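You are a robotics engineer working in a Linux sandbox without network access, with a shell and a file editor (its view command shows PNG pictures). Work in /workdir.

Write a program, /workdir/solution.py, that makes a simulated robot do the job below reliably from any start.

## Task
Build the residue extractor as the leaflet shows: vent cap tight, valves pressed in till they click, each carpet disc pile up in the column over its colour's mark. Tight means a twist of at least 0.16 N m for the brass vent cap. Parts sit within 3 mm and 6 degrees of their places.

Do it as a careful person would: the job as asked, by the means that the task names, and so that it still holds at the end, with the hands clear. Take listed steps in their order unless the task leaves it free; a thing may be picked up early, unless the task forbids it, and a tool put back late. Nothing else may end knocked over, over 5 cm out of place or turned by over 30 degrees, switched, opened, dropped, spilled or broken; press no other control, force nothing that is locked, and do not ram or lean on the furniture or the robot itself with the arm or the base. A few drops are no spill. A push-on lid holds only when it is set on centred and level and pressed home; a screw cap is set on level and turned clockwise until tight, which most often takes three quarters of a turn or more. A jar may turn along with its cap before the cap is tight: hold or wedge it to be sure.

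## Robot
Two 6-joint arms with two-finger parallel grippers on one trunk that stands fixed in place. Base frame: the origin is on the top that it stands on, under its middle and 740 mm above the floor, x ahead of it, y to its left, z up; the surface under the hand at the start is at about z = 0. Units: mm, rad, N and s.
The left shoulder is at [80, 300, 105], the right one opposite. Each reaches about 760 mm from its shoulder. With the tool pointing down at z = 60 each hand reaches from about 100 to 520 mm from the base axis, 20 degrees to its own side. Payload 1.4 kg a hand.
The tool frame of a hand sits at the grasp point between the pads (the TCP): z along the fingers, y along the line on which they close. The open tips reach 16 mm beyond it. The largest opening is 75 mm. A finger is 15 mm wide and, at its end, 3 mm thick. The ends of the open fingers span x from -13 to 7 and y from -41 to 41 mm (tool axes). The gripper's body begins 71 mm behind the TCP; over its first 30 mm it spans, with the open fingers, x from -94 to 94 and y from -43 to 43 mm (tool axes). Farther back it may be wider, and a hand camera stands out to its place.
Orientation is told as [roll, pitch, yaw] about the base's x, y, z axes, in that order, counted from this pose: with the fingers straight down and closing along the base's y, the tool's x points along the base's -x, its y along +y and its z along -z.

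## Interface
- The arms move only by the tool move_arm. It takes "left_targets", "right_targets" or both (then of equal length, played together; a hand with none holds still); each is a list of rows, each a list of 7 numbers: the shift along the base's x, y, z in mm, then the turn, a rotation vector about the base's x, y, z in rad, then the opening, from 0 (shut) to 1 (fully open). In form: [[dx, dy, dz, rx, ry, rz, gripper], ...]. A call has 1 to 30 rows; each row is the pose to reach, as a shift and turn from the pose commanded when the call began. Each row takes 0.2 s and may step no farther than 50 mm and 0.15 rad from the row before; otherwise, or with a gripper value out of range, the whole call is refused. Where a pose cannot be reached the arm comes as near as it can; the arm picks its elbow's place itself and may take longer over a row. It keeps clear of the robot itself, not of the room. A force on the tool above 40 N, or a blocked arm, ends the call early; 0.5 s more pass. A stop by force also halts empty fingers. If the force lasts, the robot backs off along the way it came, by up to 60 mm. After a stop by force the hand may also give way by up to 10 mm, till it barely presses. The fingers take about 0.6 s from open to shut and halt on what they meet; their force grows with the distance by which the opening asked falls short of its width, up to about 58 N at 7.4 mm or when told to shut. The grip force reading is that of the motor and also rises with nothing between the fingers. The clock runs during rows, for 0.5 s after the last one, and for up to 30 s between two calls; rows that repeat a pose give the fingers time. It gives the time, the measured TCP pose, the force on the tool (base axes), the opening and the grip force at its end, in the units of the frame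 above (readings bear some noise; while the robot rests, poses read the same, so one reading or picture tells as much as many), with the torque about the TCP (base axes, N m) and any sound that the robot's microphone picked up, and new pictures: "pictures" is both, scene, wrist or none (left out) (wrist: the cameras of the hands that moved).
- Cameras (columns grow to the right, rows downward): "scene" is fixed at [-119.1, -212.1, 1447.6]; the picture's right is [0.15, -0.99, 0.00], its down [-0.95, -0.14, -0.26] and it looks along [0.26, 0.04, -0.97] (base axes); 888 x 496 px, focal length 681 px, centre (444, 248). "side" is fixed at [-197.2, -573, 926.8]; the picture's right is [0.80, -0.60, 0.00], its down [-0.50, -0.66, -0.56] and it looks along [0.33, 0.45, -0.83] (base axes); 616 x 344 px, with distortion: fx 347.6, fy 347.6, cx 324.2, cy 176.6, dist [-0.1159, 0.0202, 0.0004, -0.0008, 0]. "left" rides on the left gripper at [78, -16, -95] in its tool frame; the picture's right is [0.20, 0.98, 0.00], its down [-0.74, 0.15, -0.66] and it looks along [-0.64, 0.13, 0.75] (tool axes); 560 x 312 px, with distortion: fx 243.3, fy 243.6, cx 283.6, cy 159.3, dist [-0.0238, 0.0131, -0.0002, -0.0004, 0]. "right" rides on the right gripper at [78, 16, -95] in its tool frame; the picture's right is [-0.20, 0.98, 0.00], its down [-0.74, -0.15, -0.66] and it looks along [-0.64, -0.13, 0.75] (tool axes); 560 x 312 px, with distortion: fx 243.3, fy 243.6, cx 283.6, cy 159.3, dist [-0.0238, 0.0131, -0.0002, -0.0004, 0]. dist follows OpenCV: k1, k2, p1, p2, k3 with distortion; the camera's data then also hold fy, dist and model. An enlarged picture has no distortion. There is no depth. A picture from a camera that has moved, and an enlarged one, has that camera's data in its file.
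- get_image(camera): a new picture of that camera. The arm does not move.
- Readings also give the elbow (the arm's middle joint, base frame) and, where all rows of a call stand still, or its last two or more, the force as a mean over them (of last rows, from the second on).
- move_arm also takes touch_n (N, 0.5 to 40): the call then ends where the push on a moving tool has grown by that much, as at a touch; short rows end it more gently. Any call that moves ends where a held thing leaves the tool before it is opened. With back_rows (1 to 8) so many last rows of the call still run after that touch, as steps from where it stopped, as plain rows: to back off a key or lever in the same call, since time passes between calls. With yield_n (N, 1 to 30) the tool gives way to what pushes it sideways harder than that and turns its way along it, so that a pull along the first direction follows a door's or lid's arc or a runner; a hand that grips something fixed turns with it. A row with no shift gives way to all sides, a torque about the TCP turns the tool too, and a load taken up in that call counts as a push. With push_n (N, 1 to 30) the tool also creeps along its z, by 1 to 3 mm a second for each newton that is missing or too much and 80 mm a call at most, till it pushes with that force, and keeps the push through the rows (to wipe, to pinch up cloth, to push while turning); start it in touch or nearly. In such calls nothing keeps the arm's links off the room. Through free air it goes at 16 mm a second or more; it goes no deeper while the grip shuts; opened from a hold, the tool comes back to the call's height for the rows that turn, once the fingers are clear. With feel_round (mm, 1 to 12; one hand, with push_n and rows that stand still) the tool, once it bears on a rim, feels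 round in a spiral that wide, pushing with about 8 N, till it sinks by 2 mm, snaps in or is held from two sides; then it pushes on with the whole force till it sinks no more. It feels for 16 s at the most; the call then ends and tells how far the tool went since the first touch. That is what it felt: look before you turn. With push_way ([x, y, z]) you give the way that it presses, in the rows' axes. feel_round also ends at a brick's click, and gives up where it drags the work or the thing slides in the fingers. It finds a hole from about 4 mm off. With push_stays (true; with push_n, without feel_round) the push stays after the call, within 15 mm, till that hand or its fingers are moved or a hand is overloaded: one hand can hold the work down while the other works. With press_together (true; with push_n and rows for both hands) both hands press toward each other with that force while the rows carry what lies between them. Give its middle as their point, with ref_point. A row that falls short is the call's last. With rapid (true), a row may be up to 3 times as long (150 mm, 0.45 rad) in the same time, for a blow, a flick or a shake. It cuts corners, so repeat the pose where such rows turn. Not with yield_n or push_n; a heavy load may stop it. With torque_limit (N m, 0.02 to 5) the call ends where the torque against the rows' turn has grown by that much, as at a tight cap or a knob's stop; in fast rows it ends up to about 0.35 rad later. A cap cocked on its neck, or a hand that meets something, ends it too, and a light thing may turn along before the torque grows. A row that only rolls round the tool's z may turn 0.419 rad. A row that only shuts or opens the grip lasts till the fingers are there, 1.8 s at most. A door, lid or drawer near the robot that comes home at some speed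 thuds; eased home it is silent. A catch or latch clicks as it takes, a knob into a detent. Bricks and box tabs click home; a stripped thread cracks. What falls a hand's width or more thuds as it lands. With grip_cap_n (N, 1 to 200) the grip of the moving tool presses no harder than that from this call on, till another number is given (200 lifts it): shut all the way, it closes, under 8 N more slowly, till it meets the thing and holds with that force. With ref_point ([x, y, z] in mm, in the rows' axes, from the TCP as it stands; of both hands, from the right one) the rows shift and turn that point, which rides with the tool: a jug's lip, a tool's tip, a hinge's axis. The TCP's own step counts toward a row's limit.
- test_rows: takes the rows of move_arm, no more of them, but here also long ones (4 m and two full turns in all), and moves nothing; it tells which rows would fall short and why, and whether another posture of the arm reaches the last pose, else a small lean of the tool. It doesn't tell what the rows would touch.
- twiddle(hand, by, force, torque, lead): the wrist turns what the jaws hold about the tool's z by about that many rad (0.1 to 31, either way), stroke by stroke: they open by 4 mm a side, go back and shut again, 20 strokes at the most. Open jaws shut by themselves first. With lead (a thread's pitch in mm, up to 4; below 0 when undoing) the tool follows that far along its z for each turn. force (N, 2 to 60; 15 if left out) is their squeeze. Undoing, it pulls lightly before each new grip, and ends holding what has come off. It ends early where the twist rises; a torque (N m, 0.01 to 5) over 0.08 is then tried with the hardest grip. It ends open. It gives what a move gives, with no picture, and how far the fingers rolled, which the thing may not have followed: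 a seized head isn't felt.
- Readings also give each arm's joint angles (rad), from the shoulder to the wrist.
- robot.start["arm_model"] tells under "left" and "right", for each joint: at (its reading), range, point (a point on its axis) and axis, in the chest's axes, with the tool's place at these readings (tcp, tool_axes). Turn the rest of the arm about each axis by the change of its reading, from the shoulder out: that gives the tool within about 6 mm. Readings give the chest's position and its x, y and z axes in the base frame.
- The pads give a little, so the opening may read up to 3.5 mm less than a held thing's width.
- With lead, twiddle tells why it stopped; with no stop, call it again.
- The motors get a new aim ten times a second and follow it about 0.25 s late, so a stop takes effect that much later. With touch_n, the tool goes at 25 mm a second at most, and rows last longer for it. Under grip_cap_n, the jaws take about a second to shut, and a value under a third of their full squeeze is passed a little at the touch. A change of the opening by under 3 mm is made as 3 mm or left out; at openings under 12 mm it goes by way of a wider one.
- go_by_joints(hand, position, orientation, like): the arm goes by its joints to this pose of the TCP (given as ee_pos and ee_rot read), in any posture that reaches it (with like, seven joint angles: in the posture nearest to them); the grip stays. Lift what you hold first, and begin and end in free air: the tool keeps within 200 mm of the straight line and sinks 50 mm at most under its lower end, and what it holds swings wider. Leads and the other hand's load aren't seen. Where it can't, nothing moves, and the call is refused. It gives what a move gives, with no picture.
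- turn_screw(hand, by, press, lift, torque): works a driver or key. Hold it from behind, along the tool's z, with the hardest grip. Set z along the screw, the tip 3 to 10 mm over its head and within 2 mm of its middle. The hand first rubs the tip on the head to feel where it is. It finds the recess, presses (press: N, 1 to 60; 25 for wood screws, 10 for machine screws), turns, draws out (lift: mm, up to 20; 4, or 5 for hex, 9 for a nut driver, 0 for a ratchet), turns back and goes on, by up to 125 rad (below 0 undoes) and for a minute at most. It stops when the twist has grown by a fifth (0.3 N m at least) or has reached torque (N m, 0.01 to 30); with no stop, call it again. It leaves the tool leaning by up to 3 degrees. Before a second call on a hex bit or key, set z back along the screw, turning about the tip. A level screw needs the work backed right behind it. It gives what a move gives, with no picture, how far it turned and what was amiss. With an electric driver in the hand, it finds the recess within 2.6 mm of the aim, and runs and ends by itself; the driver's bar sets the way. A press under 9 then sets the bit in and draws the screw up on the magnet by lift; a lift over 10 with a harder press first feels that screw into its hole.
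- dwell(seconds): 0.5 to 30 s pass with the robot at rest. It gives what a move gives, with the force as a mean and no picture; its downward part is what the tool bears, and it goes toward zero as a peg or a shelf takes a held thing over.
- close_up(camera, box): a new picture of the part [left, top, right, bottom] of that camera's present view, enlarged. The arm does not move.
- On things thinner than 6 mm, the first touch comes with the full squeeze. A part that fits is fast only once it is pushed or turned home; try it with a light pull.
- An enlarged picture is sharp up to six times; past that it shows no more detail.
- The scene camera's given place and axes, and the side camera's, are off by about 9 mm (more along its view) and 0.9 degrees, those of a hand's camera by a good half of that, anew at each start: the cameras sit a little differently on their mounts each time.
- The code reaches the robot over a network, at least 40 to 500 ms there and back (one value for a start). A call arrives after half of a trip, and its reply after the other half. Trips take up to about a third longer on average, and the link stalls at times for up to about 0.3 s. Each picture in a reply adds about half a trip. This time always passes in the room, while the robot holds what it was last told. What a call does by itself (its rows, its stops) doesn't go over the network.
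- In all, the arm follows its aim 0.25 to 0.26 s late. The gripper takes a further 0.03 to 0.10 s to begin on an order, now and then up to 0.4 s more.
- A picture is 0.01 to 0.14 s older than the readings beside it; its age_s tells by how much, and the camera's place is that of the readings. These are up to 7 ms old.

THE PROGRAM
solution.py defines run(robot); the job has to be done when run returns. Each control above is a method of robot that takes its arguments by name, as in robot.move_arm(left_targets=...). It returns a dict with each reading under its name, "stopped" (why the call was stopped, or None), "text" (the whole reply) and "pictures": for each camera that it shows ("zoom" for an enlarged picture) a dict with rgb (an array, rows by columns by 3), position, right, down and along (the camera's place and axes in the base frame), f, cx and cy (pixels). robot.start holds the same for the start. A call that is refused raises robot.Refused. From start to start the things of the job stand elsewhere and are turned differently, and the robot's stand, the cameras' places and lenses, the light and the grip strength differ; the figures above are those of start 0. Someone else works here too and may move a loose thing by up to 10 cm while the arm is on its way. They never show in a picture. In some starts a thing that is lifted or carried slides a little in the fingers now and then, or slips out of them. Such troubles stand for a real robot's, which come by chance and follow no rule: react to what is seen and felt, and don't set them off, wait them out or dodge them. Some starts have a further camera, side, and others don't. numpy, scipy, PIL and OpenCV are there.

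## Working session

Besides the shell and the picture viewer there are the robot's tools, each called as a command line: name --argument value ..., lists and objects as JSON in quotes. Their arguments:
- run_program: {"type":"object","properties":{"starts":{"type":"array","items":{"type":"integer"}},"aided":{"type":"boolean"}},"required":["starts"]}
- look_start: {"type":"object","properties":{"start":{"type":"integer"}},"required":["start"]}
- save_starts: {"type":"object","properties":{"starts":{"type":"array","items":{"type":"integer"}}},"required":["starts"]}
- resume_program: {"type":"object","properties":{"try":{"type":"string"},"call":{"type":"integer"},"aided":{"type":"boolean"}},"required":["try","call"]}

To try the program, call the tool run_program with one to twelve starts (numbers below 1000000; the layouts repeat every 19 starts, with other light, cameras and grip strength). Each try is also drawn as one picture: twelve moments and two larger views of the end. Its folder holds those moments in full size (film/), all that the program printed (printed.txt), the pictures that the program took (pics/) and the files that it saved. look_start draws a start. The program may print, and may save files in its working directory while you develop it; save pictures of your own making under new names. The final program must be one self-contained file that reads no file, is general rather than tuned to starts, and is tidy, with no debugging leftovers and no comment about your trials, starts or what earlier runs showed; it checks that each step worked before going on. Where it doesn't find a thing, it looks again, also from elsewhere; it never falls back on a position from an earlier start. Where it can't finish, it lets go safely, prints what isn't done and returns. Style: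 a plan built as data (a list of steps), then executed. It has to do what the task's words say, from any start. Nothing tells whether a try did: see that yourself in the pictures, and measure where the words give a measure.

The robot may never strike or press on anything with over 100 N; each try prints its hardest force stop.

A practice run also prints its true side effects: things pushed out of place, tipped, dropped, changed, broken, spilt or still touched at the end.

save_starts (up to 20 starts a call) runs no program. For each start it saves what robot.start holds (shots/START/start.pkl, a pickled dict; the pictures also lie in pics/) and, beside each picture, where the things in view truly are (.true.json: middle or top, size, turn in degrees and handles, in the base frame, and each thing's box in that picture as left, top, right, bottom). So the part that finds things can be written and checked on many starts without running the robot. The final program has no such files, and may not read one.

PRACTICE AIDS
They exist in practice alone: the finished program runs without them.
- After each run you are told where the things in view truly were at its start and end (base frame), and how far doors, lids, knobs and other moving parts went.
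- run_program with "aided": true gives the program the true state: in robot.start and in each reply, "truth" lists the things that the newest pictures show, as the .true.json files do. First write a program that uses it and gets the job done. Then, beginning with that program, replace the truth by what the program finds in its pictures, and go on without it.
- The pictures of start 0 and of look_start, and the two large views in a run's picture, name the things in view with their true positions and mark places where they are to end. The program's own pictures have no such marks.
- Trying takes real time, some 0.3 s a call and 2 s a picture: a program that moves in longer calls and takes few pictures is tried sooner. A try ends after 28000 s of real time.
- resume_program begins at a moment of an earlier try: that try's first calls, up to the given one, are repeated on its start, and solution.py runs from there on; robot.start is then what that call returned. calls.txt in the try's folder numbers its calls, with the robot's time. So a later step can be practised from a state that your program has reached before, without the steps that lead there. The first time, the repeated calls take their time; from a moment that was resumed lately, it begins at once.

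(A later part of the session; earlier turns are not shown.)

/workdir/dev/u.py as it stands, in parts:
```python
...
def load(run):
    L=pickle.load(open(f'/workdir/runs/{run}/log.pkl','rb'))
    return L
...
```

```bash
cd /workdir; cat src/p10_scout.py; cat dev/d1.py; cat solution.py; cat dev/build.py dev/ed.py dev/sh.py
```

```text
# ----------------------------------------------------------- finding the things

STOCK = {"base": 1, "leaflet": 1, "rack": 1, "lid": 1, "plate": 1, "strip": 1,
         "cap": 1, "valve": 4, "column": 4, "disc": 4, "vial": 4}
SURE_MERIT = 0.48


@dataclass
class Sighting:
    """A resting pose with its sigmas, and the fit that began there (seen: in the camera's frame)."""
    merit: float
    kind: str
    start: np.ndarray
    sigmas: list
    camera: Node
    seen: np.ndarray
    fit: Fit

    @property
    def pose(self):
        return self.camera.pose @ self.seen


class Scout:
    """Searches the table, first with the fixed cameras and then with those of the hands."""

    def __init__(self, cell):
        self.cell, self.leads, self.lost, self.looks = cell, [], [], np.zeros(len(SPOTS))

    def missing(self, small=None):
        return [kind for kind, count in STOCK.items()
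                if len(self.cell.all_of(kind)) < count and small in (None, kind in RESTING_TILTS)]

    def is_taken(self, shape, pose):
        """Whether a shape at this pose would stand inside something else."""
        balls = carry_balls(pose, shape.balls)
        balls[:, :3] = (balls[:, :3] + carry(pose, shape.middle)) / 2
        return Solids.join([STAND] + [thing.solids for thing in self.cell.things]).clearance(balls) < -1.5

    def footing(self, kind, pose, eye):
        """A resting pose, raised onto any flat thing that lies under it, and its sigmas."""
        shape = SHAPES[kind]
        if kind not in RESTING_TILTS:
            return pose, [5, 5, 0.15, 0.002, 0.002, 0.05]
        centre = carry(pose, shape.middle)
        flats = Solids.join([thing.solids for thing in self.cell.all_of("plate", "strip", "foot")])
        probe = np.array([[*centre[:2], 1.0, 0]])
        if flats.clearance(probe + [0, 0, 3, 0]) < 0:
            pose = shifted(pose, (eye - centre) * 7.5 / (eye - centre)[2])
        if flats.clearance(probe) < (14 if abs(pose[2, 2]) > 0.9 else shape.radius):
            return pose, [4, 4, 3.5, 0.22, 0.22, 0.15]
        return pose, [4, 4, 0.25, 0.015, 0.015, 0.1]

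    def sightings(self, view, kinds, spots):
        """What shows of these kinds of things near the spots."""
        blockers, found = self.cell.blockers(view, slack=10.0), []
        pixels, depths = view.project(spots + UP * 15)
        spots = spots[view.inside(pixels, -10) & (depths > 50) & (depths < view.focal / 0.3)]
        clear = spots[~blockers.hide(spots + UP * 24, view.eye)]
        for kind in kinds if len(clear) else ():
            shape, tried = SHAPES[kind], []
            near = busy_spots(view, clear, kind) if kind in RESTING_TILTS else spots
            for pose in likely_poses(view, kind, near) if len(near) else ():
                pose, sigmas = self.footing(kind, pose, view.eye)
                if (len(tried) >= 12 or any(np.abs(carry(pose - past, np.eye(3) * 20)).max() < 4 for past in tried)
                        or self.is_taken(shape, pose) or not has_its_colours(view, shape, pose, blockers)):
                    continue
                tried.append(pose)
                prior = np.diag(np.square(np.add(sigmas, [0, 0, 0.04 * shape.radius, 0.01, 0.01, 0])))
                fit = fit_shape(view, shape, pose, prior, blockers, 1 if kind in RESTING_TILTS else 3)
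                whole = Trace(view, shape, fit.pose, NOTHING, cropped=False)
                merit = fit.merit * min(1.0, 0.3 + fit.count / max(len(whole), 40))
                if merit > 0.33 and has_its_colours(view, shape, fit.pose, blockers):
                    seen = inverse(view.camera.pose) @ fit.pose
                    found.append(Sighting(merit, kind, pose, sigmas, view.camera, seen, fit))
        return found

    def adopt(self, sightings, least=SURE_MERIT):
        """Takes the best sightings for what is missing, and keeps the weaker ones as leads."""
        cell, adopted = self.cell, []
        for sighting in sorted(sightings, key=lambda s: (s.kind in ("strip", "vial"), -s.merit)):
            kind, shape = sighting.kind, SHAPES[sighting.kind]
            if self.is_taken(shape, sighting.pose) or self.is_taken(shape, sighting.start):
                continue
            if sighting.merit < least or kind not in self.missing():
                self.leads.append((sighting.merit, kind, carry(sighting.pose, shape.middle)))
                continue
            sigmas = [30, 30, *sighting.sigmas[2:]]
            thing = next((thing for thing in self.lost if thing.kind == kind), None)
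            if thing:
                self.lost.remove(thing)
                thing.put(sighting.start, sigmas)
            else:
                thing = Thing(cell.filter, kind, sighting.start, sigmas)
            fit = replace(sighting.fit, twist=twist_between(thing.pose, sighting.pose, thing.centre))
            cell.filter.absorb(thing, sighting.camera, shape, fit)
            thing.sights = [sighting.camera.pose[:3, 3] - thing.centre]
            cell.things.append(thing)
            adopted.append(thing)
        return adopted

    def forget(self, thing):
        """Gives up where a thing was thought to be; the search for it begins there."""
        self.cell.things.remove(thing)
        self.lost.append(thing)
        thing.misses, thing.pile = 0, None

    def overview(self, view):
        """Looks for the large things in a view, and for how far the bare table goes."""
        cell = self.cell
        cell.take_bearings(view)
        self.adopt(self.sightings(view, self.missing(small=False), SPOTS), 0.42)
        if np.trace(cell.filter.relation(cell.things[0], view.camera, view.eye)[1][3:, 3:]) < 0.025 ** 2:
            cell.room.widen(bare_table(view, cell.blockers(view, slack=15.0)))

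    def sweep(self, name, wanted=True):
        """Searches the wanted spots that a camera has in sight, tile by tile."""
        cell, view = self.cell, self.cell.picture(name)
        self.overview(view)
        kinds, found = self.missing(small=True), []
        pixels, depths = view.project(SPOTS + UP * 20)
        todo = np.flatnonzero(wanted & view.inside(pixels, 8) & (depths > 60) & (depths < view.focal / 0.3))
        todo = todo[~cell.blockers(view, slack=20.0).hide(SPOTS[todo] + UP * 24, view.eye)]
        while kinds and len(todo):
            first = todo[np.argmin(pixels[todo] @ [0.3, 1])]
            scale = view.focal / depths[first]
            tile = view.size / np.clip(1.5 / scale, 1, 5)
            margin = min(36 * scale, tile[1] / 4)
            band = todo[np.abs(pixels[todo, 1] - pixels[first, 1] - tile[1] / 2 + margin) <= tile[1] / 2 - margin + 1]
            corner = np.array([max(pixels[band, 0].min(), pixels[first, 0] - tile[0] + 2 * margin), pixels[first, 1]])
            corner = np.clip(corner - margin, 0, view.size - tile)
            inner = (np.clip(np.abs(pixels[todo] - corner - tile / 2) - tile / 2 + margin - 1, 0, None) == 0)
            inner |= np.abs(pixels[todo] - view.size / 2) > view.size / 2 - margin
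            done = (inner & (np.abs(pixels[todo] - corner - tile / 2) < tile / 2)).all(1) | (todo == first)
            found += self.sightings(cell.picture(name, np.r_[corner, corner + tile]), kinds, SPOTS[todo[done]])
            self.looks[todo[done]] += 1
            todo = todo[~done]
        self.adopt(found)

    def confirm(self, name, thing):
        """Checks a thing in an enlarged picture; one that isn't there is forgotten."""
        cell = self.cell
        view = cell.zoom(name, thing.points, 14)
        seen = cell.observe(view, thing, 0.42 if thing.small else 0.0)
        if seen and (not thing.small or has_its_colours(view, thing.shape, thing.pose, cell.blockers(view, [thing]))):
            self.note_pile(view, thing)
            return
        thing.misses += 1
        if thing.small or thing.misses > 1:
            self.forget(thing)
            self.examine(name, thing.centre)

    def examine(self, name, point, reach=35.0):
        """Takes a close look at one place for any small part that is missing."""
        view = self.cell.zoom(name, np.array([point * [1, 1, 0], point * [1, 1, 0] + UP * 50]), reach)
        spots = SPOTS[norm(SPOTS[:, :2] - point[:2], axis=1) < reach]
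        for thing in self.adopt(self.sightings(view, self.missing(small=True), spots), 0.42):
            self.note_pile(view, thing)
        self.leads = [lead for lead in self.leads if norm(lead[2][:2] - point[:2]) > 25]

    def note_pile(self, view, thing):
        if thing.kind == "disc":
            top, flank, _ = patch_colours(view, thing.shape, thing.pose, self.cell.blockers(view, [thing]))
            thing.pile = next((pile for pile in (top, thing.pile, flank) if pile is not None), None)

    def inspect(self, hand):
        """Checks whatever is still in doubt and lies in good sight of a hand's camera."""
        cell, view = self.cell, self.cell.picture(hand.name)
        cell.find_fingers(hand, view)
        if not cell.take_bearings(view):
            return
        for thing in sorted(cell.things, key=lambda thing: norm(thing.centre - view.eye)):
            sight = view.eye - thing.centre
            news = all(angle_between(sight, past) > 0.3 or norm(past) > 560 for past in thing.sights)
            if (news and not thing.confirmed and thing.kind != "foot" and norm(sight) < min(520, 1.8 * sight[2])
                    and cell.share_in_sight(view, thing) > 0.85):
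                self.confirm(hand.name, thing)

    def visit(self, point, sights=()):
        """Brings the nearer hand that can see a point from a new side to it, and returns that hand."""
        def preference(joints, eyes):
            ways = (eyes - point) / norm(eyes - point, axis=1, keepdims=True)
            return sum(3.0 * (ways @ unit(sight) > 0.92) for sight in sights)

        for hand in sorted(self.cell.hands, key=lambda hand: norm(arm_root(hand.side) - point)):
            self.cell.park(self.cell.other(hand))
            if self.cell.face(hand, point, preference):
                self.inspect(hand)
                return hand
        return None

    def survey(self):
        """Finds all the things, and calibrates the arms and cameras by looking at them."""
        cell = self.cell
        for name in cell.fixed:
            self.overview(cell.lenses[name])
        for swivels in ((0.9, 1.3), (-0.3, -0.25)):
            if self.missing():
                for hand, swivel in zip(cell.hands, swivels):
                    cell.park(hand, swivel)
                self.sweep("scene", self.looks == 0)
        for hand, swivel in itertools.product(cell.hands, (0, -0.7, 0.3)):
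            if {"base", "leaflet"} & set(self.missing()):
                cell.park(cell.other(hand))
                cell.travel(hand, np.array([hand.side * swivel, -0.55, 1.75, 1.45, 0, 0]), ceiling=PARTS_HEIGHT)
                self.overview(cell.picture(hand.name))
        if "base" in self.missing():
            raise Trouble("the extractor's base was not found")
        middle = cell.all_of("base")[0].centre
        for hand in cell.hands:
            cell.park(cell.other(hand))
            for roll in (0.0, -0.9, 0.9):
                if cell.face(hand, middle, lambda joints, eyes: np.abs(joints[:, 5] - roll)):
                    self.inspect(hand)
            cell.find_fingers(hand, cell.zoom(hand.name, carry(hand.pose, [[0, 45, 15], [0, -45, 15], [0, 0, -20]])))
        self.complete()

    def complete(self, visits=20):
        """Goes on looking till every part is found and confirmed."""
        cell, visited = self.cell, []
        for _ in range(visits):
            wanted = set(self.missing()) & {"base", *HOLDS}
            places = [(thing.centre, thing.sights) for thing in cell.all_of(*HOLDS) if not thing.confirmed]
            places += [(point, ()) for _, kind, point in sorted(self.leads, key=lambda lead: -lead[0])
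                       if kind in wanted][:1]
            places = [place for place in places if sum(norm(place[0] - past) < 30 for past in visited) < 2]
            if not places and not wanted:
                return
            point, sights = places[0] if places else (self.least_searched(), ())
            visited.append(point)
            hand = self.visit(point, sights)
            for _, kind, lead in self.leads if hand else ():
                if kind in self.missing(small=True) and norm(lead - point) < 60:
                    self.examine(hand.name, lead)
                    break
            if hand and set(self.missing()) & {"base", *HOLDS}:
                self.sweep(hand.name, norm(SPOTS - point, axis=1) < 260)
            self.leads = [lead for lead in self.leads if norm(lead[2] - point) > 30]
            self.looks[norm(SPOTS - point, axis=1) < 100] += 1

    def least_searched(self):
        """The place among the known things around which the least has been searched."""
        known = np.array([thing.centre for thing in self.cell.things if thing.kind in HOLDS])
        apart = norm(SPOTS[:, None, :2] - known[:, :2], axis=2).min(1)
        free = Solids.join([STAND] + [thing.solids for thing in self.cell.all_of("base", "leaflet")])
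        worth = 0.15 ** self.looks * np.exp(-(apart / 170) ** 2) * (free.heights(SPOTS + UP * 5).max(0).min(0) > 5)
        near = norm(SPOTS[::3, None] - SPOTS, axis=2) < 70
        return SPOTS[::3][np.argmax(worth[::3] * (near @ worth))] + UP * 15
import pickle,cv2,numpy as np,glob,time,json,os,traceback,functools
import S
from S import *
from u import sheet
cv2.setNumThreads(1)
np.set_printoptions(suppress=True,linewidth=200,precision=2)
TAP=None
def fmt(x):
    if isinstance(x,(float,np.floating)): return f'{x:.2f}'
    if isinstance(x,S.Thing): return f'{x.kind}@{x.centre.round().astype(int).tolist()}'.replace(' ','')
    if isinstance(x,S.Hand): return x.name
    if isinstance(x,np.ndarray): return str(x.round(2)) if x.size<=7 else (f'T{x[:3,3].round(1)}z{x[:3,2].round(2)}' if x.shape==(4,4) else f'<{x.shape}>')
    if isinstance(x,(list,tuple)): return '['+' '.join(map(fmt,x[:8]))+']'
    if isinstance(x,(str,int,bool,type(None),np.bool_,np.integer)): return str(x)
    return '<'+type(x).__name__+'>'
def say(*a):
    s=' '.join(map(fmt,a))
    if TAP: print(f'[{TAP.n} {TAP.t:.0f}s]',s,file=TAP.out)
    else: print(s)
S.say=say
def draw(v,items,scale=1,im=None):
    if im is None: im=cv2.resize(np.ascontiguousarray(v.image[:,:,::-1]),None,fx=scale,fy=scale,interpolation=cv2.INTER_CUBIC)
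    for it in items:
        sh,T=it[:2]; col=it[2] if len(it)>2 else (0,0,255); bl=it[3] if len(it)>3 else NOTHING
        for p in Trace(v,sh,T,bl,4/scale**.5,2000).pixels: cv2.circle(im,tuple(np.round(((p+.5)*scale-.5)*16).astype(int)),7,col,-1,cv2.LINE_AA,4)
    return im
def label(im,s,y=16,col=(0,255,255)):
    cv2.putText(im,s,(4,y),0,.5,(0,0,0),3); cv2.putText(im,s,(4,y),0,.5,col,1); return im
def truthpose(t):
    n=t['name'].split()[-1]; c=np.array(t['centre']); R=turn(2,np.radians(t['yaw']))
    if n=='valve' or t['tilt']: R=R@turn(1,np.radians(t['tilt']))
    return n,frame(c)@R@frame([0,0,-t['size'][2]/2])
def truth_of(layout): return json.load(open(f'/workdir/shots/{layout%19}/pics/000_scene.true.json'))['things']
class Tap:
    def __init__(s,robot):
        global TAP; TAP=s; s.r=robot; s.start=robot.start; s.Refused=robot.Refused; s.n=0; s.k=0; s.t=0; s.log=[]; s.truth=robot.start.get('truth')
        for d in ('dbg','snap'): os.makedirs(d,exist_ok=True)
        s.out=open('out.txt','w',buffering=1); s.t0=time.time()
    def __getattr__(s,m):
        def f(**k):
            r=getattr(s.r,m)(**k); s.n+=1; s.t=r.get('time_s',s.t); s.last=r; s.log.append((m,k,{a:b for a,b in r.items() if a!='pictures'}))
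            if r.get('truth'): s.truth=r['truth']
            ex=[l for l in r['text'].split('\n') if not l.startswith(('left','right','time_s','chest','head pan'))] if m not in('close_up','get_image') else []
            if r['stopped'] or ex: say('  !',m,r['stopped'],ex)
            return r
        return f
    def dump(s): say('cpu',time.process_time(),'wall',time.time()-s.t0); pickle.dump(s.log,open('log.pkl','wb'))
S.View.__getstate__=lambda s:{k:v for k,v in s.__dict__.items() if k not in('image','smooth','levels','dbg')}
S.Cell.__getstate__=lambda s:{k:v for k,v in s.__dict__.items() if k!='robot'}
_pic=S.Cell.picture
def picture(self,name,box=None):
    v=_pic(self,name,box)
    if TAP:
        if not hasattr(TAP,'keep'): cv2.imwrite(f'dbg/{TAP.n:04d}.jpg',v.image[:,:,::-1])
        TAP.k+=1; pickle.dump((self,name,TAP.k),open(f'snap/{TAP.n:04d}.pkl','wb')); v.n=TAP.n; v.name=name
    return v
S.Cell.picture=picture
def rundir(run): return glob.glob(f'/workdir/runs/{run}*')[0]
def snap(run,n):
    d=rundir(run); c,name,k=pickle.load(open(f'{d}/snap/{n:04d}.pkl','rb')); f=sorted((f for f in glob.glob(f'{d}/pics/*.png') if '/000_' not in f),key=lambda f:int(f.split('/')[-1].split('_')[0]))[k-1]
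    p=json.load(open(f[:-3]+'json')); p['rgb']=cv2.imread(f)[:,:,::-1]; v=View(p,c.lenses[name].camera); v.name=name; return c,v
def overlay(view,shape,pose,blockers,text,good):
    if not TAP or not hasattr(view,'n'): return
    if not hasattr(view,'dbg'): view.dbg=None; view.lab=0
    view.dbg=draw(view,[(shape,pose,(0,0,255) if good else (255,0,0),blockers)],728/view.size[0],view.dbg); view.lab+=1
    label(view.dbg,f'{view.n} {text}',16*view.lab); cv2.imwrite(f'dbg/{view.n:04d}.jpg',view.dbg)
_fit=S.Cell.fit; _obs=S.Cell.observe; FITS=[]; STAT=[]
def fit(self,view,thing,*a,**k):
    f=_fit(self,view,thing,*a,**k); FITS.append(f); return f
def observe(self,view,thing,*a,**k):
    FITS.clear(); bl=self.blockers(view,[thing]); cam=view.camera.pose; r=_obs(self,view,thing,*a,**k); n=FITS[0]; w=FITS[-1]; f=w if r and r==w.merit and r!=n.merit else n
    STAT.append((thing.kind,r,f is not n,n.surprise,view.focal,getattr(view,'name','')))
    if f.count:
        overlay(view,thing.shape,view.camera.pose@inverse(cam)@f.pose,bl,f'{thing.kind} {f.merit:.2f} s{f.surprise:.0f}',r>0)
        say('      fit' if r else '      NOFIT',getattr(view,'name',''),thing.kind,f'm {n.merit:.2f}/{w.merit:.2f}{" WIDE" if f is not n else ""} n {f.count} sur {f.surprise:.0f} {1/f.grain:.1f}px',(f.twist*[1,1,1,57.3,57.3,57.3]).round(1))
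    return r
S.Cell.fit=fit; S.Cell.observe=observe
def traced(cls,*names,indent='  ',result=False):
    for name in names:
        def wrap(fn,name=name):
            @functools.wraps(fn)
            def g(self,*a,**k):
                if not result: say(indent+name,*a,*k.values())
                r=fn(self,*a,**k)
                if result: say(indent+name,*a,'->',r)
                return r
            return g
        setattr(cls,name,wrap(getattr(cls,name)))
_s=S.Scout.sightings
def sightings(self,view,kinds,spots):
    f=_s(self,view,kinds,spots)
    for x in sorted(f,key=lambda x:-x.merit)[:8]: overlay(view,SHAPES[x.kind],x.pose,NOTHING,f'{x.kind}? {x.merit:.2f}',x.merit>.48)
    if f: say('    sightings',*[f'{x.kind}{x.merit:.2f}@{carry(x.pose,SHAPES[x.kind].middle)[:2].round().astype(int).tolist()}'.replace(' ','') for x in sorted(f,key=lambda x:-x.merit)[:6]])
    return f
S.Scout.sightings=sightings
traced(S.Scout,'sweep','confirm','examine','inspect','visit'); traced(S.Cell,'face',result=True)
def compare(c,layout):
    for tt in truth_of(layout):
        k,p=truthpose(tt); t=min(c.all_of(k),key=lambda t:norm(t.centre-tt['centre']),default=None)
        if t is None: say('  MISSING',tt['name'],tt['centre']); continue
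        e=t.centre-tt['centre']; a=np.degrees(angle_between(t.pose[:3,2],p[:3,2]))
        e[2]+=4*(k=='lid'); say('  BAD' if norm(e)>6 or a>8 else '  ok ',tt['name'],tt['centre'],tt['tilt'],'err',e.round(1),a,'conf',t.confirmed,tint_of(t.pile) if t.pile is not None else '')
def start_number(): return int(os.getcwd().split('start')[-1].split('_')[0])

_ab=S.Filter.absorb
def absorb(self,node,camera,shape,fit,slack=1.):
    if slack>1: say('      group',len(shape.members),f'm {fit.merit:.2f} n {fit.count} sur {fit.surprise:.0f}',(fit.twist*[1,1,1,57.3,57.3,57.3]).round(1))
    return _ab(self,node,camera,shape,fit,slack)
S.Filter.absorb=absorb
traced(S.Scout,'forget')
import sys; sys.path.insert(0,'/workdir/dev')
from d1 import *
def run(robot):
    tap=Tap(robot); c=Cell(tap); s=Scout(c)
    try: s.survey()
    except Exception: say(traceback.format_exc())
    finally:
        say('missing',s.missing(),'unconfirmed',[t for t in c.things if not t.confirmed]); compare(c,start_number()); pickle.dump(s,open('scout.pkl','wb')); tap.dump()
import glob,sys
def source(): return '\n\n'.join(open(f).read() for f in sorted(glob.glob('/workdir/src/p*.py'),key=lambda f:int(f.split('/p')[-1].split('_')[0])))
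if __name__=='__main__':
    open('/workdir/dev/S.py','w').write(source())
    if len(sys.argv)>1: open('/workdir/solution.py','w').write(source())
def sub(f,a,b,n=1):
    f='/workdir/src/'+f if not f.startswith('/') else f
    s=open(f).read(); assert s.count(a)>=1,(f,a); open(f,'w').write(s.replace(a,b,n))
import sys,cv2,glob
from u import sheet
n=int(sys.argv[1]); ims=[]
for a in sys.argv[2:]:
    if '_' in a: run=glob.glob(f'/workdir/runs/{a}*')[0]; continue
    f=glob.glob(f'{run}/dbg/{int(a):04d}.jpg') or glob.glob(f'{run}/pics/{int(a):03d}_*.png'); ims.append(cv2.resize(cv2.imread(f[0]),(728,406)))
sheet(ims,n,'a',w=min(728,1800//n))
```

```bash
cd /workdir; cat dev/e0.py; echo ------; cat dev/x11.py; echo -----; cat dev/t47.py; cat shots/0/pics/000_scene.true.json | python -c "
import json,sys
d=json.load(sys.stdin)
for t in d['things']: print(t)
print([k for k in d])"
```

```text
from d0 import *
import d0
def setup(robot):
    tap=Tap(robot); c=Cell(tap)
    def add(k,p,s): t=Thing(c.filter,k,p,s); c.things.append(t); return t
    c.add=add
    add('base',frame([289.8,-109.8,0])@turn(2,-np.pi/2),[1,1,.1,.001,.001,.01]); add('cap',frame([468,124.6,0]),[3,3,.2,.005,.005,.1]); add('plate',frame([319,157.6,0]),[2,2,.1,.001,.001,.02])
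    for t in json.load(open(glob.glob('/workdir/shots/0/pics/*scene.true.json')[0]))['things']:
        th=add(*truthpose(t),[1,1,.3,.005,.005,.02] if t['tilt']!=27 else [2,2,2,.3,.3,.3]); th.colour=t['name'].split()[0]
    return tap,c
def of(c,k): return [t for t in c.things if t.kind==k]
def look(c,h,things,pts=None,margin=8):
    if pts is None: pts=np.vstack([carry(t.pose,t.shape.balls[:,:3]) for t in things if t.shape.radius<50] or [carry(things[0].pose,things[0].shape.balls[:,:3])])
    v=c.zoom(h.name,h.lens,pts,margin)
    return [c.observe(v,t) for t in things]
def aimed(h,p,pitch,spin=0):
    az=math.atan2(p[1]-300*h.side,p[0]-60); return frame(p)@turn(2,az)@turn(1,-math.radians(pitch))@turn(2,math.radians(spin))@frame(axes=FINGERS_DOWN)
def calib(c):
    for h in c.hands:
        c.find_fingers(h,h.lens)
        s=h.side
        for p,pitch,spin in (([400,-110+s*150,170],35,0),([330,-110+s*120,150],25,-40*s),([420,-110+s*200,150],35,40*s)):
            c.travel(h,solve_joints(s,aimed(h,np.array(p),pitch,spin)))
            v=c.zoom(h.name,h.lens,np.array([[0,0,0.]]),1e4); c.find_fingers(h,v)
            for t in c.things[:5]:
                if t.shape.radius>50: c.observe(v,t)
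        c.find_fingers(h,c.zoom(h.name,h.lens,carry(h.pose,[[0,45,15],[0,-45,15],[0,0,-20]])))
        park(c,h)
def park(c,h): c.travel(h,np.r_[h.side*.6,FOLDED[1:]])
_p=S.Hand.pulse
def pulse(h,ch):
    q=h.wrist.joints; _p(h,ch); say('      pulse',(ch*1000).round(1),((h.wrist.joints-q)*1000).round(1))
S.Hand.pulse=pulse
def miss(t,goal,round_=True):
    p=t.pose; tip=p[:3,3]
    if round_: return tip,np.r_[goal[:3,3]-tip,rotation_vector(swing(p[:3,2],goal[:3,2]))]
    return tip,twist_between(p,goal,tip)
def level(t):
    p=t.pose
    if t.kind not in('rack','lid') and abs(p[2,2])<.97: p=p@turn(2,math.atan2(p[2,1],p[2,0]))
    return p
def plan(c,t,goal,rise,hands=None,wo=()):
    best=(math.inf,)
    for h in hands or c.hands:
        sp=Space(c,h,[t]); sp.other=arm_balls(-h.side,np.r_[-h.side*.6,FOLDED[1:]],75); g=grips_of(t.kind)
        if t.kind=='cap' and goal[2,3]>50: g=[x for x in g if abs(x.lean)<.01]
        r=best_carry(Berth(sp,t.kind,level(t),g,40,(8,4)),Berth(sp,t.kind,goal,g,rise,(5,2.5)))
        if r[1]: say('plan',h.name,r[0],'lean',math.degrees(r[1].lean),r[1].pose[:3,3].round(1))
        if r[0]<best[0]: best=(r[0],h,*r[1:])
    return best[1:]
def pick(c,h,t,grip,st,squeeze=20,lift=True):
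    c.travel(h,solve_joints(h.side,shifted(st.pose,st.offset)),st.opening); p0=t.pose
    def target():
        if t.kind in('rack','lid'): return t.pose@inverse(p0)@st.pose
        return nudged(st.pose,np.r_[t.centre-carry(p0,t.middle),rotation_vector(swing(p0[:3,2],t.pose[:3,2]))],carry(p0,t.middle))
    look(c,h,[t]); h.glide(h.line(target())); look(c,h,[t],carry(h.pose,[[0,20,25],[0,-20,25],[0,0,-5]]) if t.shape.radius>50 else None)
    e=twist_between(h.pose,target(),h.pose[:3,3]); say('at grasp',e[:3])
    h.steer(lambda:(h.pose[:3,3],twist_between(h.pose,target(),h.pose[:3,3])),np.diag([1,1,1,25,25,25.]))
    r=h.set_fingers(0,squeeze); say('closed',h.opening,r[h.name+'_finger_force'],'local',(inverse(h.pose)@t.pose)[:3,3]-inverse(grip.pose)[:3,3])
    h.load,h.load_width=t,grip.width; t.put(t.pose,[1.2,1.5,1.2,.03,.05,.03],h.wrist)
    if lift: h.glide(h.line(shifted(h.pose,st.offset)),hold=1); say("lifted",h.opening)
def release(c,h,t,opening,parent,offset=UP*35):
    h.set_fingers(opening); h.load,h.load_width=None,0; t.put(t.pose,[1.5,1.5,4,.04,.04,.02],parent)
    h.glide(h.line(shifted(h.pose,offset)),hold=2)
def truth(tap,k):
    for t in tap.truth or []:
        if k in t['name']: say('   truth',t['name'],t['centre'],t['yaw'],t['tilt'])
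def checkpoint(c,name):
    r=c.robot; c.robot=None; a=c.__dict__.pop('add',None); pickle.dump(c,open(f'cp_{name}.pkl','wb')); c.robot=r; say('CHECKPOINT',name,r.n)
def resume(robot,run,name):
    tap=Tap(robot); c=pickle.load(open(f'/workdir/runs/{run}/cp_{name}.pkl','rb')); c.robot=tap; return tap,c
def rd(c,h):
    r=[x for m,k,x in c.robot.log if h.name+'_force' in x][-1]; return np.array(r[h.name+'_force']),np.array(r[h.name+'_moment'])
def seatpose(t,par,local):
    g=par.pose@local
    if t.kind in('rack','lid') and g[:3,0]@t.pose[:3,0]<0: g=g@turn(2,np.pi)
    return g
def servo(c,h,t,par,local,marks,height=3,first=14):
    """local: pose of the part at the entry, in the parent's frame"""
    rnd=t.kind not in('rack','lid')
    def pts(): return np.vstack([carry(t.pose,t.shape.balls[:,:3]),carry(par.pose@local,[[0,0,-15],[15,15,0],[-15,-15,0]])])
    if first:
        look(c,h,marks+[t],margin=1e4)
        if rnd: look(c,h,[t]+marks[-1:],pts(),3)
        tip,e=miss(t,shifted(seatpose(t,par,local),UP*height),rnd); say('hover miss',e[:3],np.degrees(e[3:]),'local',t.local[:3,3],np.degrees(rotation_vector(t.local[:3,:3])))
        h.glide(h.line(nudged(h.pose,e,tip)))
    def ms():
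        g=seatpose(t,par,local); v=joint_twists(h.side,h.joints,t.pose[:3,3])[:3,1]; return miss(t,shifted(g,v/v[2]*height),rnd)
    v=joint_twists(h.side,h.joints,t.pose[:3,3])[:3,1]; M=np.eye(6); M[:2,2]=-v[:2]/v[2]
    W=np.diag(1/np.array((.35,.35,1.3,.03,.03,.1) if rnd else (.35,.35,1.3,.02,.012,.004)))@M
    for i in range(5):
        look(c,h,marks+[t],pts(),14); tip,e=ms(); say('miss',(M@e)[:3],np.degrees(e[3:]))
        if np.abs(W@e).max()<1.4: break
        h.steer(ms,W)
def down(c,h,t,par,local,depth,rnd=True,marks=()):
    v=joint_twists(h.side,h.joints,t.pose[:3,3])[:3,1]; z=t.pose[2,3]-seatpose(t,par,local)[2,3]; dq=np.eye(6)[1]*(z+min(depth,5))/-v[2]
    h.glide(spaced(h.joints,h.joints+dq,.008),free=False)
    say('entered',(t.pose[:3,3]-seatpose(t,par,local)[:3,3]),*rd(c,h),(dq*1000).round())
    look(c,h,list(marks)+[t],margin=16); say('   seen',(t.pose[:3,3]-seatpose(t,par,local)[:3,3]))
    if depth>5:
        tip,e=miss(t,shifted(seatpose(t,par,local),-UP*depth),rnd); h.glide(h.line(nudged(h.pose,e,tip),5),free=False)
        say('down',(t.pose[:3,3]-seatpose(t,par,local)[:3,3]),*rd(c,h))
def bring(c,t,par,local,depth,marks,hands=None,rise=14,squeeze=20):
    say('=====',t.kind,t.centre); h,g,s0,s1=plan(c,t,shifted(par.pose@local,-UP*depth),depth+rise,hands)
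    if norm(c.other(h).joints[1:]-FOLDED[1:])>.2: park(c,c.other(h))
    pick(c,h,t,g,s0,squeeze); c.travel(h,solve_joints(h.side,shifted(s1.pose,s1.offset)))
    servo(c,h,t,par,local,marks); return h,s1
def put(c,t,par,local,depth,marks,over=2,hands=None,squeeze=20):
    h,s1=bring(c,t,par,local,depth,marks,hands,squeeze=squeeze); down(c,h,t,par,local,depth+over,t.shape.radius<50,marks)
    release(c,h,t,s1.opening,par,UP*min(35,depth+14)); look(c,h,marks+[t],margin=25); say('seated',(inverse(par.pose@local)@t.pose)[:3,3],(inverse(par.pose@local)@t.pose)[:3,2]); truth(c.robot,t.kind)
    h.glide(h.line(shifted(h.pose,UP*15)),hold=1) if t.kind!='disc' and t.kind!='column' else 0
    return h
------
import sys,traceback,os; sys.path.insert(0,'/workdir/dev')
from e0 import *
def captest(c,squeeze):
    L,h=c.hands; B=c.things[0]; cap=of(c,'cap')[0]
    goal=frame([388,-135,0]); _,g,s0,s1=plan(c,cap,goal,40,[L]); pick(c,L,cap,g,s0); c.travel(L,solve_joints(L.side,shifted(s1.pose,s1.offset)))
    look(c,L,[B,cap],margin=60); tip,e=miss(cap,shifted(goal,-UP*1)); L.glide(L.line(nudged(L.pose,e,tip)),free=False); release(c,L,cap,s1.opening,None); look(c,L,[cap])
    loc=frame(STUB); bring(c,cap,B,loc,6,[B],[h],squeeze=squeeze); down(c,h,cap,B,loc,10); grip=inverse(cap.pose)@h.pose; total=0; tight=0
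    def at(q6):
        T=cap.pose@grip if not h.load else B.pose@frame([140,0,(inverse(B.pose)@cap.pose)[2,3]])@grip
        T=frame(T[:3,3],T[:3,:3]); piv=carry(B.pose,STUB); T=nudged(T,np.r_[0,0,0,rotation_vector(swing(T[:3,2],-UP))],T[:3,3])
        P=np.array([nudged(T,np.array([0,0,0,0,0,a]),piv) for a in np.arange(0,6.283,.03)]); Q=solve_joints(h.side,P)
        return np.array([Q[np.nanargmin(abs(Q[:,5]-a))] for a in q6])
    for s in range(9):
        while h.joints[5]<1.6 and tight<4:
            q0=h.joints[5]; r=h.glide(at(spaced([q0],[min(1.75,q0+(.45 if total>11 else 3.5))],.13)[:,0]),free=False,force=-UP*3,relax=False,hold=2); total+=h.joints[5]-q0
            lag=(h.aim-h.wrist.joints); say('turn',total,'lag',(lag*1000).round(),*rd(c,h),h.opening)
            tight+=lag[5]>.04
        h.set_fingers(42); h.load,h.load_width=None,0; cap.put(B.pose@frame([140,0,82]),[.3,.3,3,.01,.01,.01],B); look(c,h,[B,cap],margin=20); say('cap',(inverse(B.pose)@cap.pose)[:3,3],(inverse(B.pose)@cap.pose)[:3,2])
        if tight>=4: break
        h.glide(at(spaced([h.joints[5]],[-1.7],.13)[:,0])); say('regrip miss',(inverse(cap.pose@grip)@h.pose)[:3,3],cap.pose[:3,3]-(h.pose@inverse(grip))[:3,3])
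        h.set_fingers(0,squeeze); h.load,h.load_width=cap,27.4; cap.put(cap.pose,[1,1,1,.01,.01,.01],h.wrist)
def press(c,t,lid):
    h=c.hands[1]; top=carry(t.pose,[0,0,34]); pt=np.array([5.5,0,15.5]); T=aimed(h,top,16)@frame(-pt)
    if norm(c.other(h).joints[1:]-FOLDED[1:])>.2: park(c,c.other(h))
    c.travel(h,solve_joints(h.side,shifted(T,UP*20)),8); look(c,h,[lid,t],margin=40)
    T=aimed(h,carry(t.pose,[0,0,34]),16)@frame(-pt); h.glide(h.line(shifted(T,UP*2))); look(c,h,[lid,t],margin=30); say('over',carry(inverse(t.pose)@h.pose,pt),'valve',(inverse(lid.pose)@t.pose)[:3,3])
    q=solve_joints(h.side,shifted(T,-UP*1))
    for F in (4,8,12,16,20,25,30):
        r=h.glide([q],free=False,force=-UP*F,point=pt,relax=False,hold=2); say('press',F,carry(inverse(t.pose)@h.pose,pt),*rd(c,h),((h.aim-h.wrist.joints)*1000).round())
        if 'click' in r['text']: break
    h.glide(h.line(shifted(h.pose,UP*20)),free=False); t.put(t.pose,[1,1,4,.03,.03,.01],lid); look(c,h,[lid,t],margin=30); say('valve',(inverse(lid.pose)@t.pose)[:3,3],(inverse(lid.pose)@t.pose)[:3,2]); truth(c.robot,'valve')
def run(robot):
    tap,c=setup(robot); n=int(os.getcwd().split('start')[-1])//19
    try:
        for p,y in (([156,97,9.5],-82),([254,38,9.5],-170)): c.add('valve',frame(p)@turn(2,np.radians(y))@turn(1,np.pi/2)@frame([0,0,-17]),[3,3,.3,.01,.01,.15])
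        L,R=c.hands; B=c.things[0]; calib(c); checkpoint(c,'calib')
        if n==0: captest(c,15)
        if n==1:
            rack=of(c,'rack')[0]; put(c,rack,B,frame([0,0,TANK_RIM]),TANK_RIM-DECK,[B],squeeze=40); checkpoint(c,'rack')
            for x,t in zip(STATIONS,of(c,'vial')): put(c,t,rack,frame([x,0,RACK_RIM]),14,[B,rack],over=0); checkpoint(c,f'vial{x}')
        if n>=2:
            lid=of(c,'lid')[0]; put(c,lid,B,frame([0,0,TANK_RIM]),8,[B],squeeze=40); checkpoint(c,'lid')
            v=of(c,'valve')[0]; put(c,v,lid,frame([-20,0,PORT_TOP]),9,[B,lid],hands=[c.hands[n%2]]); checkpoint(c,'valve'); press(c,v,lid); checkpoint(c,'pressed')
            k=of(c,'column')[2]; put(c,k,v,frame([0,0,34]),13,[lid,v]); checkpoint(c,'column')
            d=of(c,'disc')[2]; put(c,d,k,frame([0,0,CUP_RIM]),3,[lid,k],over=1,squeeze=10); checkpoint(c,'disc')
    except Exception: say(traceback.format_exc())
    finally: tap.dump()
-----
from d1 import *
import d1,sys
from multiprocessing import Pool
class R:
    Refused=Exception
def start_of(d):
    r=R(); P={}
    for f in glob.glob(d+'/pics/000_*.png'):
        p=json.load(open(f[:-3]+'json')); p['rgb']=cv2.imread(f)[:,:,::-1]; P[f.split('000_')[-1][:-4]]=p
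    r.start=dict(pickle.load(open(d+'/log.pkl','rb'))[0][2]); r.start['pictures']=P; return r
def job(d):
    run=d.split('/')[-1]; lay=int(run.split('start')[1])%19; STAT.clear(); out=[]
    d1.say=lambda *a:out.append(' '.join(map(fmt,a)))
    N=sorted(int(f[-8:-4]) for f in glob.glob(d+'/snap/*.pkl')); c=None; sc=None
    for n in N:
        c0,v=snap(run,n)
        if c is None:
            if v.name=='scene': continue
            c=c0
            for t in c.things:
                t.sigmas=[30,30,.25,.015,.015,.1] if t.kind!='foot' else [.6]*3+[.003]*3
                if t.kind!='foot': c.filter.loosen(t.slot,[1,1,0,0,0,.01])
        for h,h0 in zip(c.hands,c0.hands): h.wrist.read(h0.wrist.joints); h.opening=h0.opening
        v.camera=c.lenses[v.name].camera; h=[h for h in c.hands if h.name==v.name][0]
        if v.focal<300:
            if sc is not None and norm(sc-h.wrist.joints)<.01: continue
            sc=h.wrist.joints; out.append(f'--{n}'); c.find_fingers(h,v); c.take_bearings(v)
        elif v.focal>700:
            for t in c.things:
                if t.small and len(t.sights)<4 and c.share_in_sight(v,t)>.85: c.observe(v,t)
    e=[]
    for tt in truth_of(lay):
        k=tt['name'].split()[-1]; t=min(c.all_of(k),key=lambda t:norm(t.centre-tt['centre']),default=None)
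        if t is not None and norm(t.centre-tt['centre'])<25: e.append((t.centre-tt['centre'])[:2])
    e=np.array(e); open(f'/tmp/rep_{run}.txt','w').write('\n'.join(out))
    big=[s for s in STAT if s[0] not in RESTING_TILTS]; sm=[s for s in STAT if s[0] in RESTING_TILTS]
    return f'{run} mean {e.mean(0).round(1)} sd {e.std(0).round(1)} max {norm(e-e.mean(0),axis=1).max():.1f} '+' | '.join(f'n {len(q)} no {sum(s[1]==0 for s in q)} wide {sum(s[2] for s in q)} sur {np.median([s[3] for s in q if s[1]]):.1f}' for q in (big,sm))
if __name__=='__main__':
    for r in Pool(2).map(job,sorted(glob.glob('/workdir/runs/017_*'))): print(r)
{'name': 'orange vial rack', 'centre': [435.0, -8.0, 31.0], 'size': [178.0, 60.0, 62.0], 'yaw': -83.0, 'tilt': 0, 'foot_top_z': [0.0, 62.0], 'box': [357, 159, 438, 189]}
{'name': 'white extractor lid', 'centre': [452.0, -270.0, 21.0], 'size': [192.0, 74.0, 41.0], 'yaw': -80.0, 'tilt': 0, 'foot_top_z': [0.0, 41.0], 'box': [471, 167, 526, 199]}
{'name': 'collecting vial', 'centre': [157.0, -217.0, 28.0], 'size': [22.0, 22.0, 56.0], 'yaw': -144.0, 'tilt': 0, 'foot_top_z': [0.0, 56.0], 'box': [467, 299, 478, 314]}
{'name': 'filter column', 'centre': [489.0, 264.0, 34.0], 'size': [29.0, 29.0, 67.0], 'yaw': -159.0, 'tilt': 0, 'foot_top_z': [0.0, 67.0], 'box': [275, 118, 287, 138]}
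{'name': 'blue carpet disc', 'centre': [206.0, -507.0, 7.0], 'size': [21.0, 21.0, 13.0], 'yaw': -50.0, 'tilt': 0, 'foot_top_z': [0.0, 13.0], 'box': [605, 301, 616, 312]}
{'name': 'collecting vial', 'centre': [134.0, -425.0, 28.0], 'size': [22.0, 22.0, 56.0], 'yaw': 143.0, 'tilt': 0, 'foot_top_z': [0.0, 56.0], 'box': [563, 325, 578, 339]}
{'name': 'filter column', 'centre': [402.0, 263.0, 34.0], 'size': [29.0, 29.0, 67.0], 'yaw': 126.0, 'tilt': 0, 'foot_top_z': [0.0, 67.0], 'box': [263, 154, 280, 173]}
{'name': 'yellow carpet disc', 'centre': [401.0, -402.0, 10.0], 'size': [21.0, 21.0, 13.0], 'yaw': -180.0, 'tilt': 27, 'foot_top_z': [-2.0, 22.0], 'box': [566, 208, 576, 218]}
{'name': 'collecting vial', 'centre': [139.0, -99.0, 28.0], 'size': [22.0, 22.0, 56.0], 'yaw': 180.0, 'tilt': 0, 'foot_top_z': [0.0, 56.0], 'box': [410, 299, 421, 314]}
{'name': 'filter column', 'centre': [222.0, 36.0, 34.0], 'size': [29.0, 29.0, 67.0], 'yaw': -166.0, 'tilt': 0, 'foot_top_z': [0.0, 67.0], 'box': [350, 248, 365, 265]}
{'name': 'red carpet disc', 'centre': [454.0, -411.0, 7.0], 'size': [21.0, 21.0, 13.0], 'yaw': -65.0, 'tilt': 0, 'foot_top_z': [0.0, 13.0], 'box': [572, 186, 582, 197]}
{'name': 'collecting vial', 'centre': [244.0, -337.0, 28.0], 'size': [22.0, 22.0, 56.0], 'yaw': -111.0, 'tilt': 0, 'foot_top_z': [0.0, 56.0]}
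{'name': 'filter column', 'centre': [95.0, 114.0, 34.0], 'size': [29.0, 29.0, 67.0], 'yaw': 6.0, 'tilt': 0, 'foot_top_z': [0.0, 67.0], 'box': [301, 302, 317, 318]}
{'name': 'green carpet disc', 'centre': [420.0, -458.0, 7.0], 'size': [21.0, 21.0, 13.0], 'yaw': 37.0, 'tilt': 0, 'foot_top_z': [0.0, 13.0], 'box': [591, 204, 602, 214]}
{'name': 'teal flow valve', 'centre': [179.0, -35.0, 10.0], 'size': [19.0, 19.0, 34.0], 'yaw': -144.0, 'tilt': 90, 'foot_top_z': [0.0, 19.0], 'box': [385, 278, 397, 295]}
{'name': 'teal flow valve', 'centre': [318.0, 69.0, 10.0], 'size': [19.0, 19.0, 34.0], 'yaw': -85.0, 'tilt': 90, 'foot_top_z': [0.0, 19.0], 'box': [346, 213, 362, 223]}
['time_s', 'things']
```

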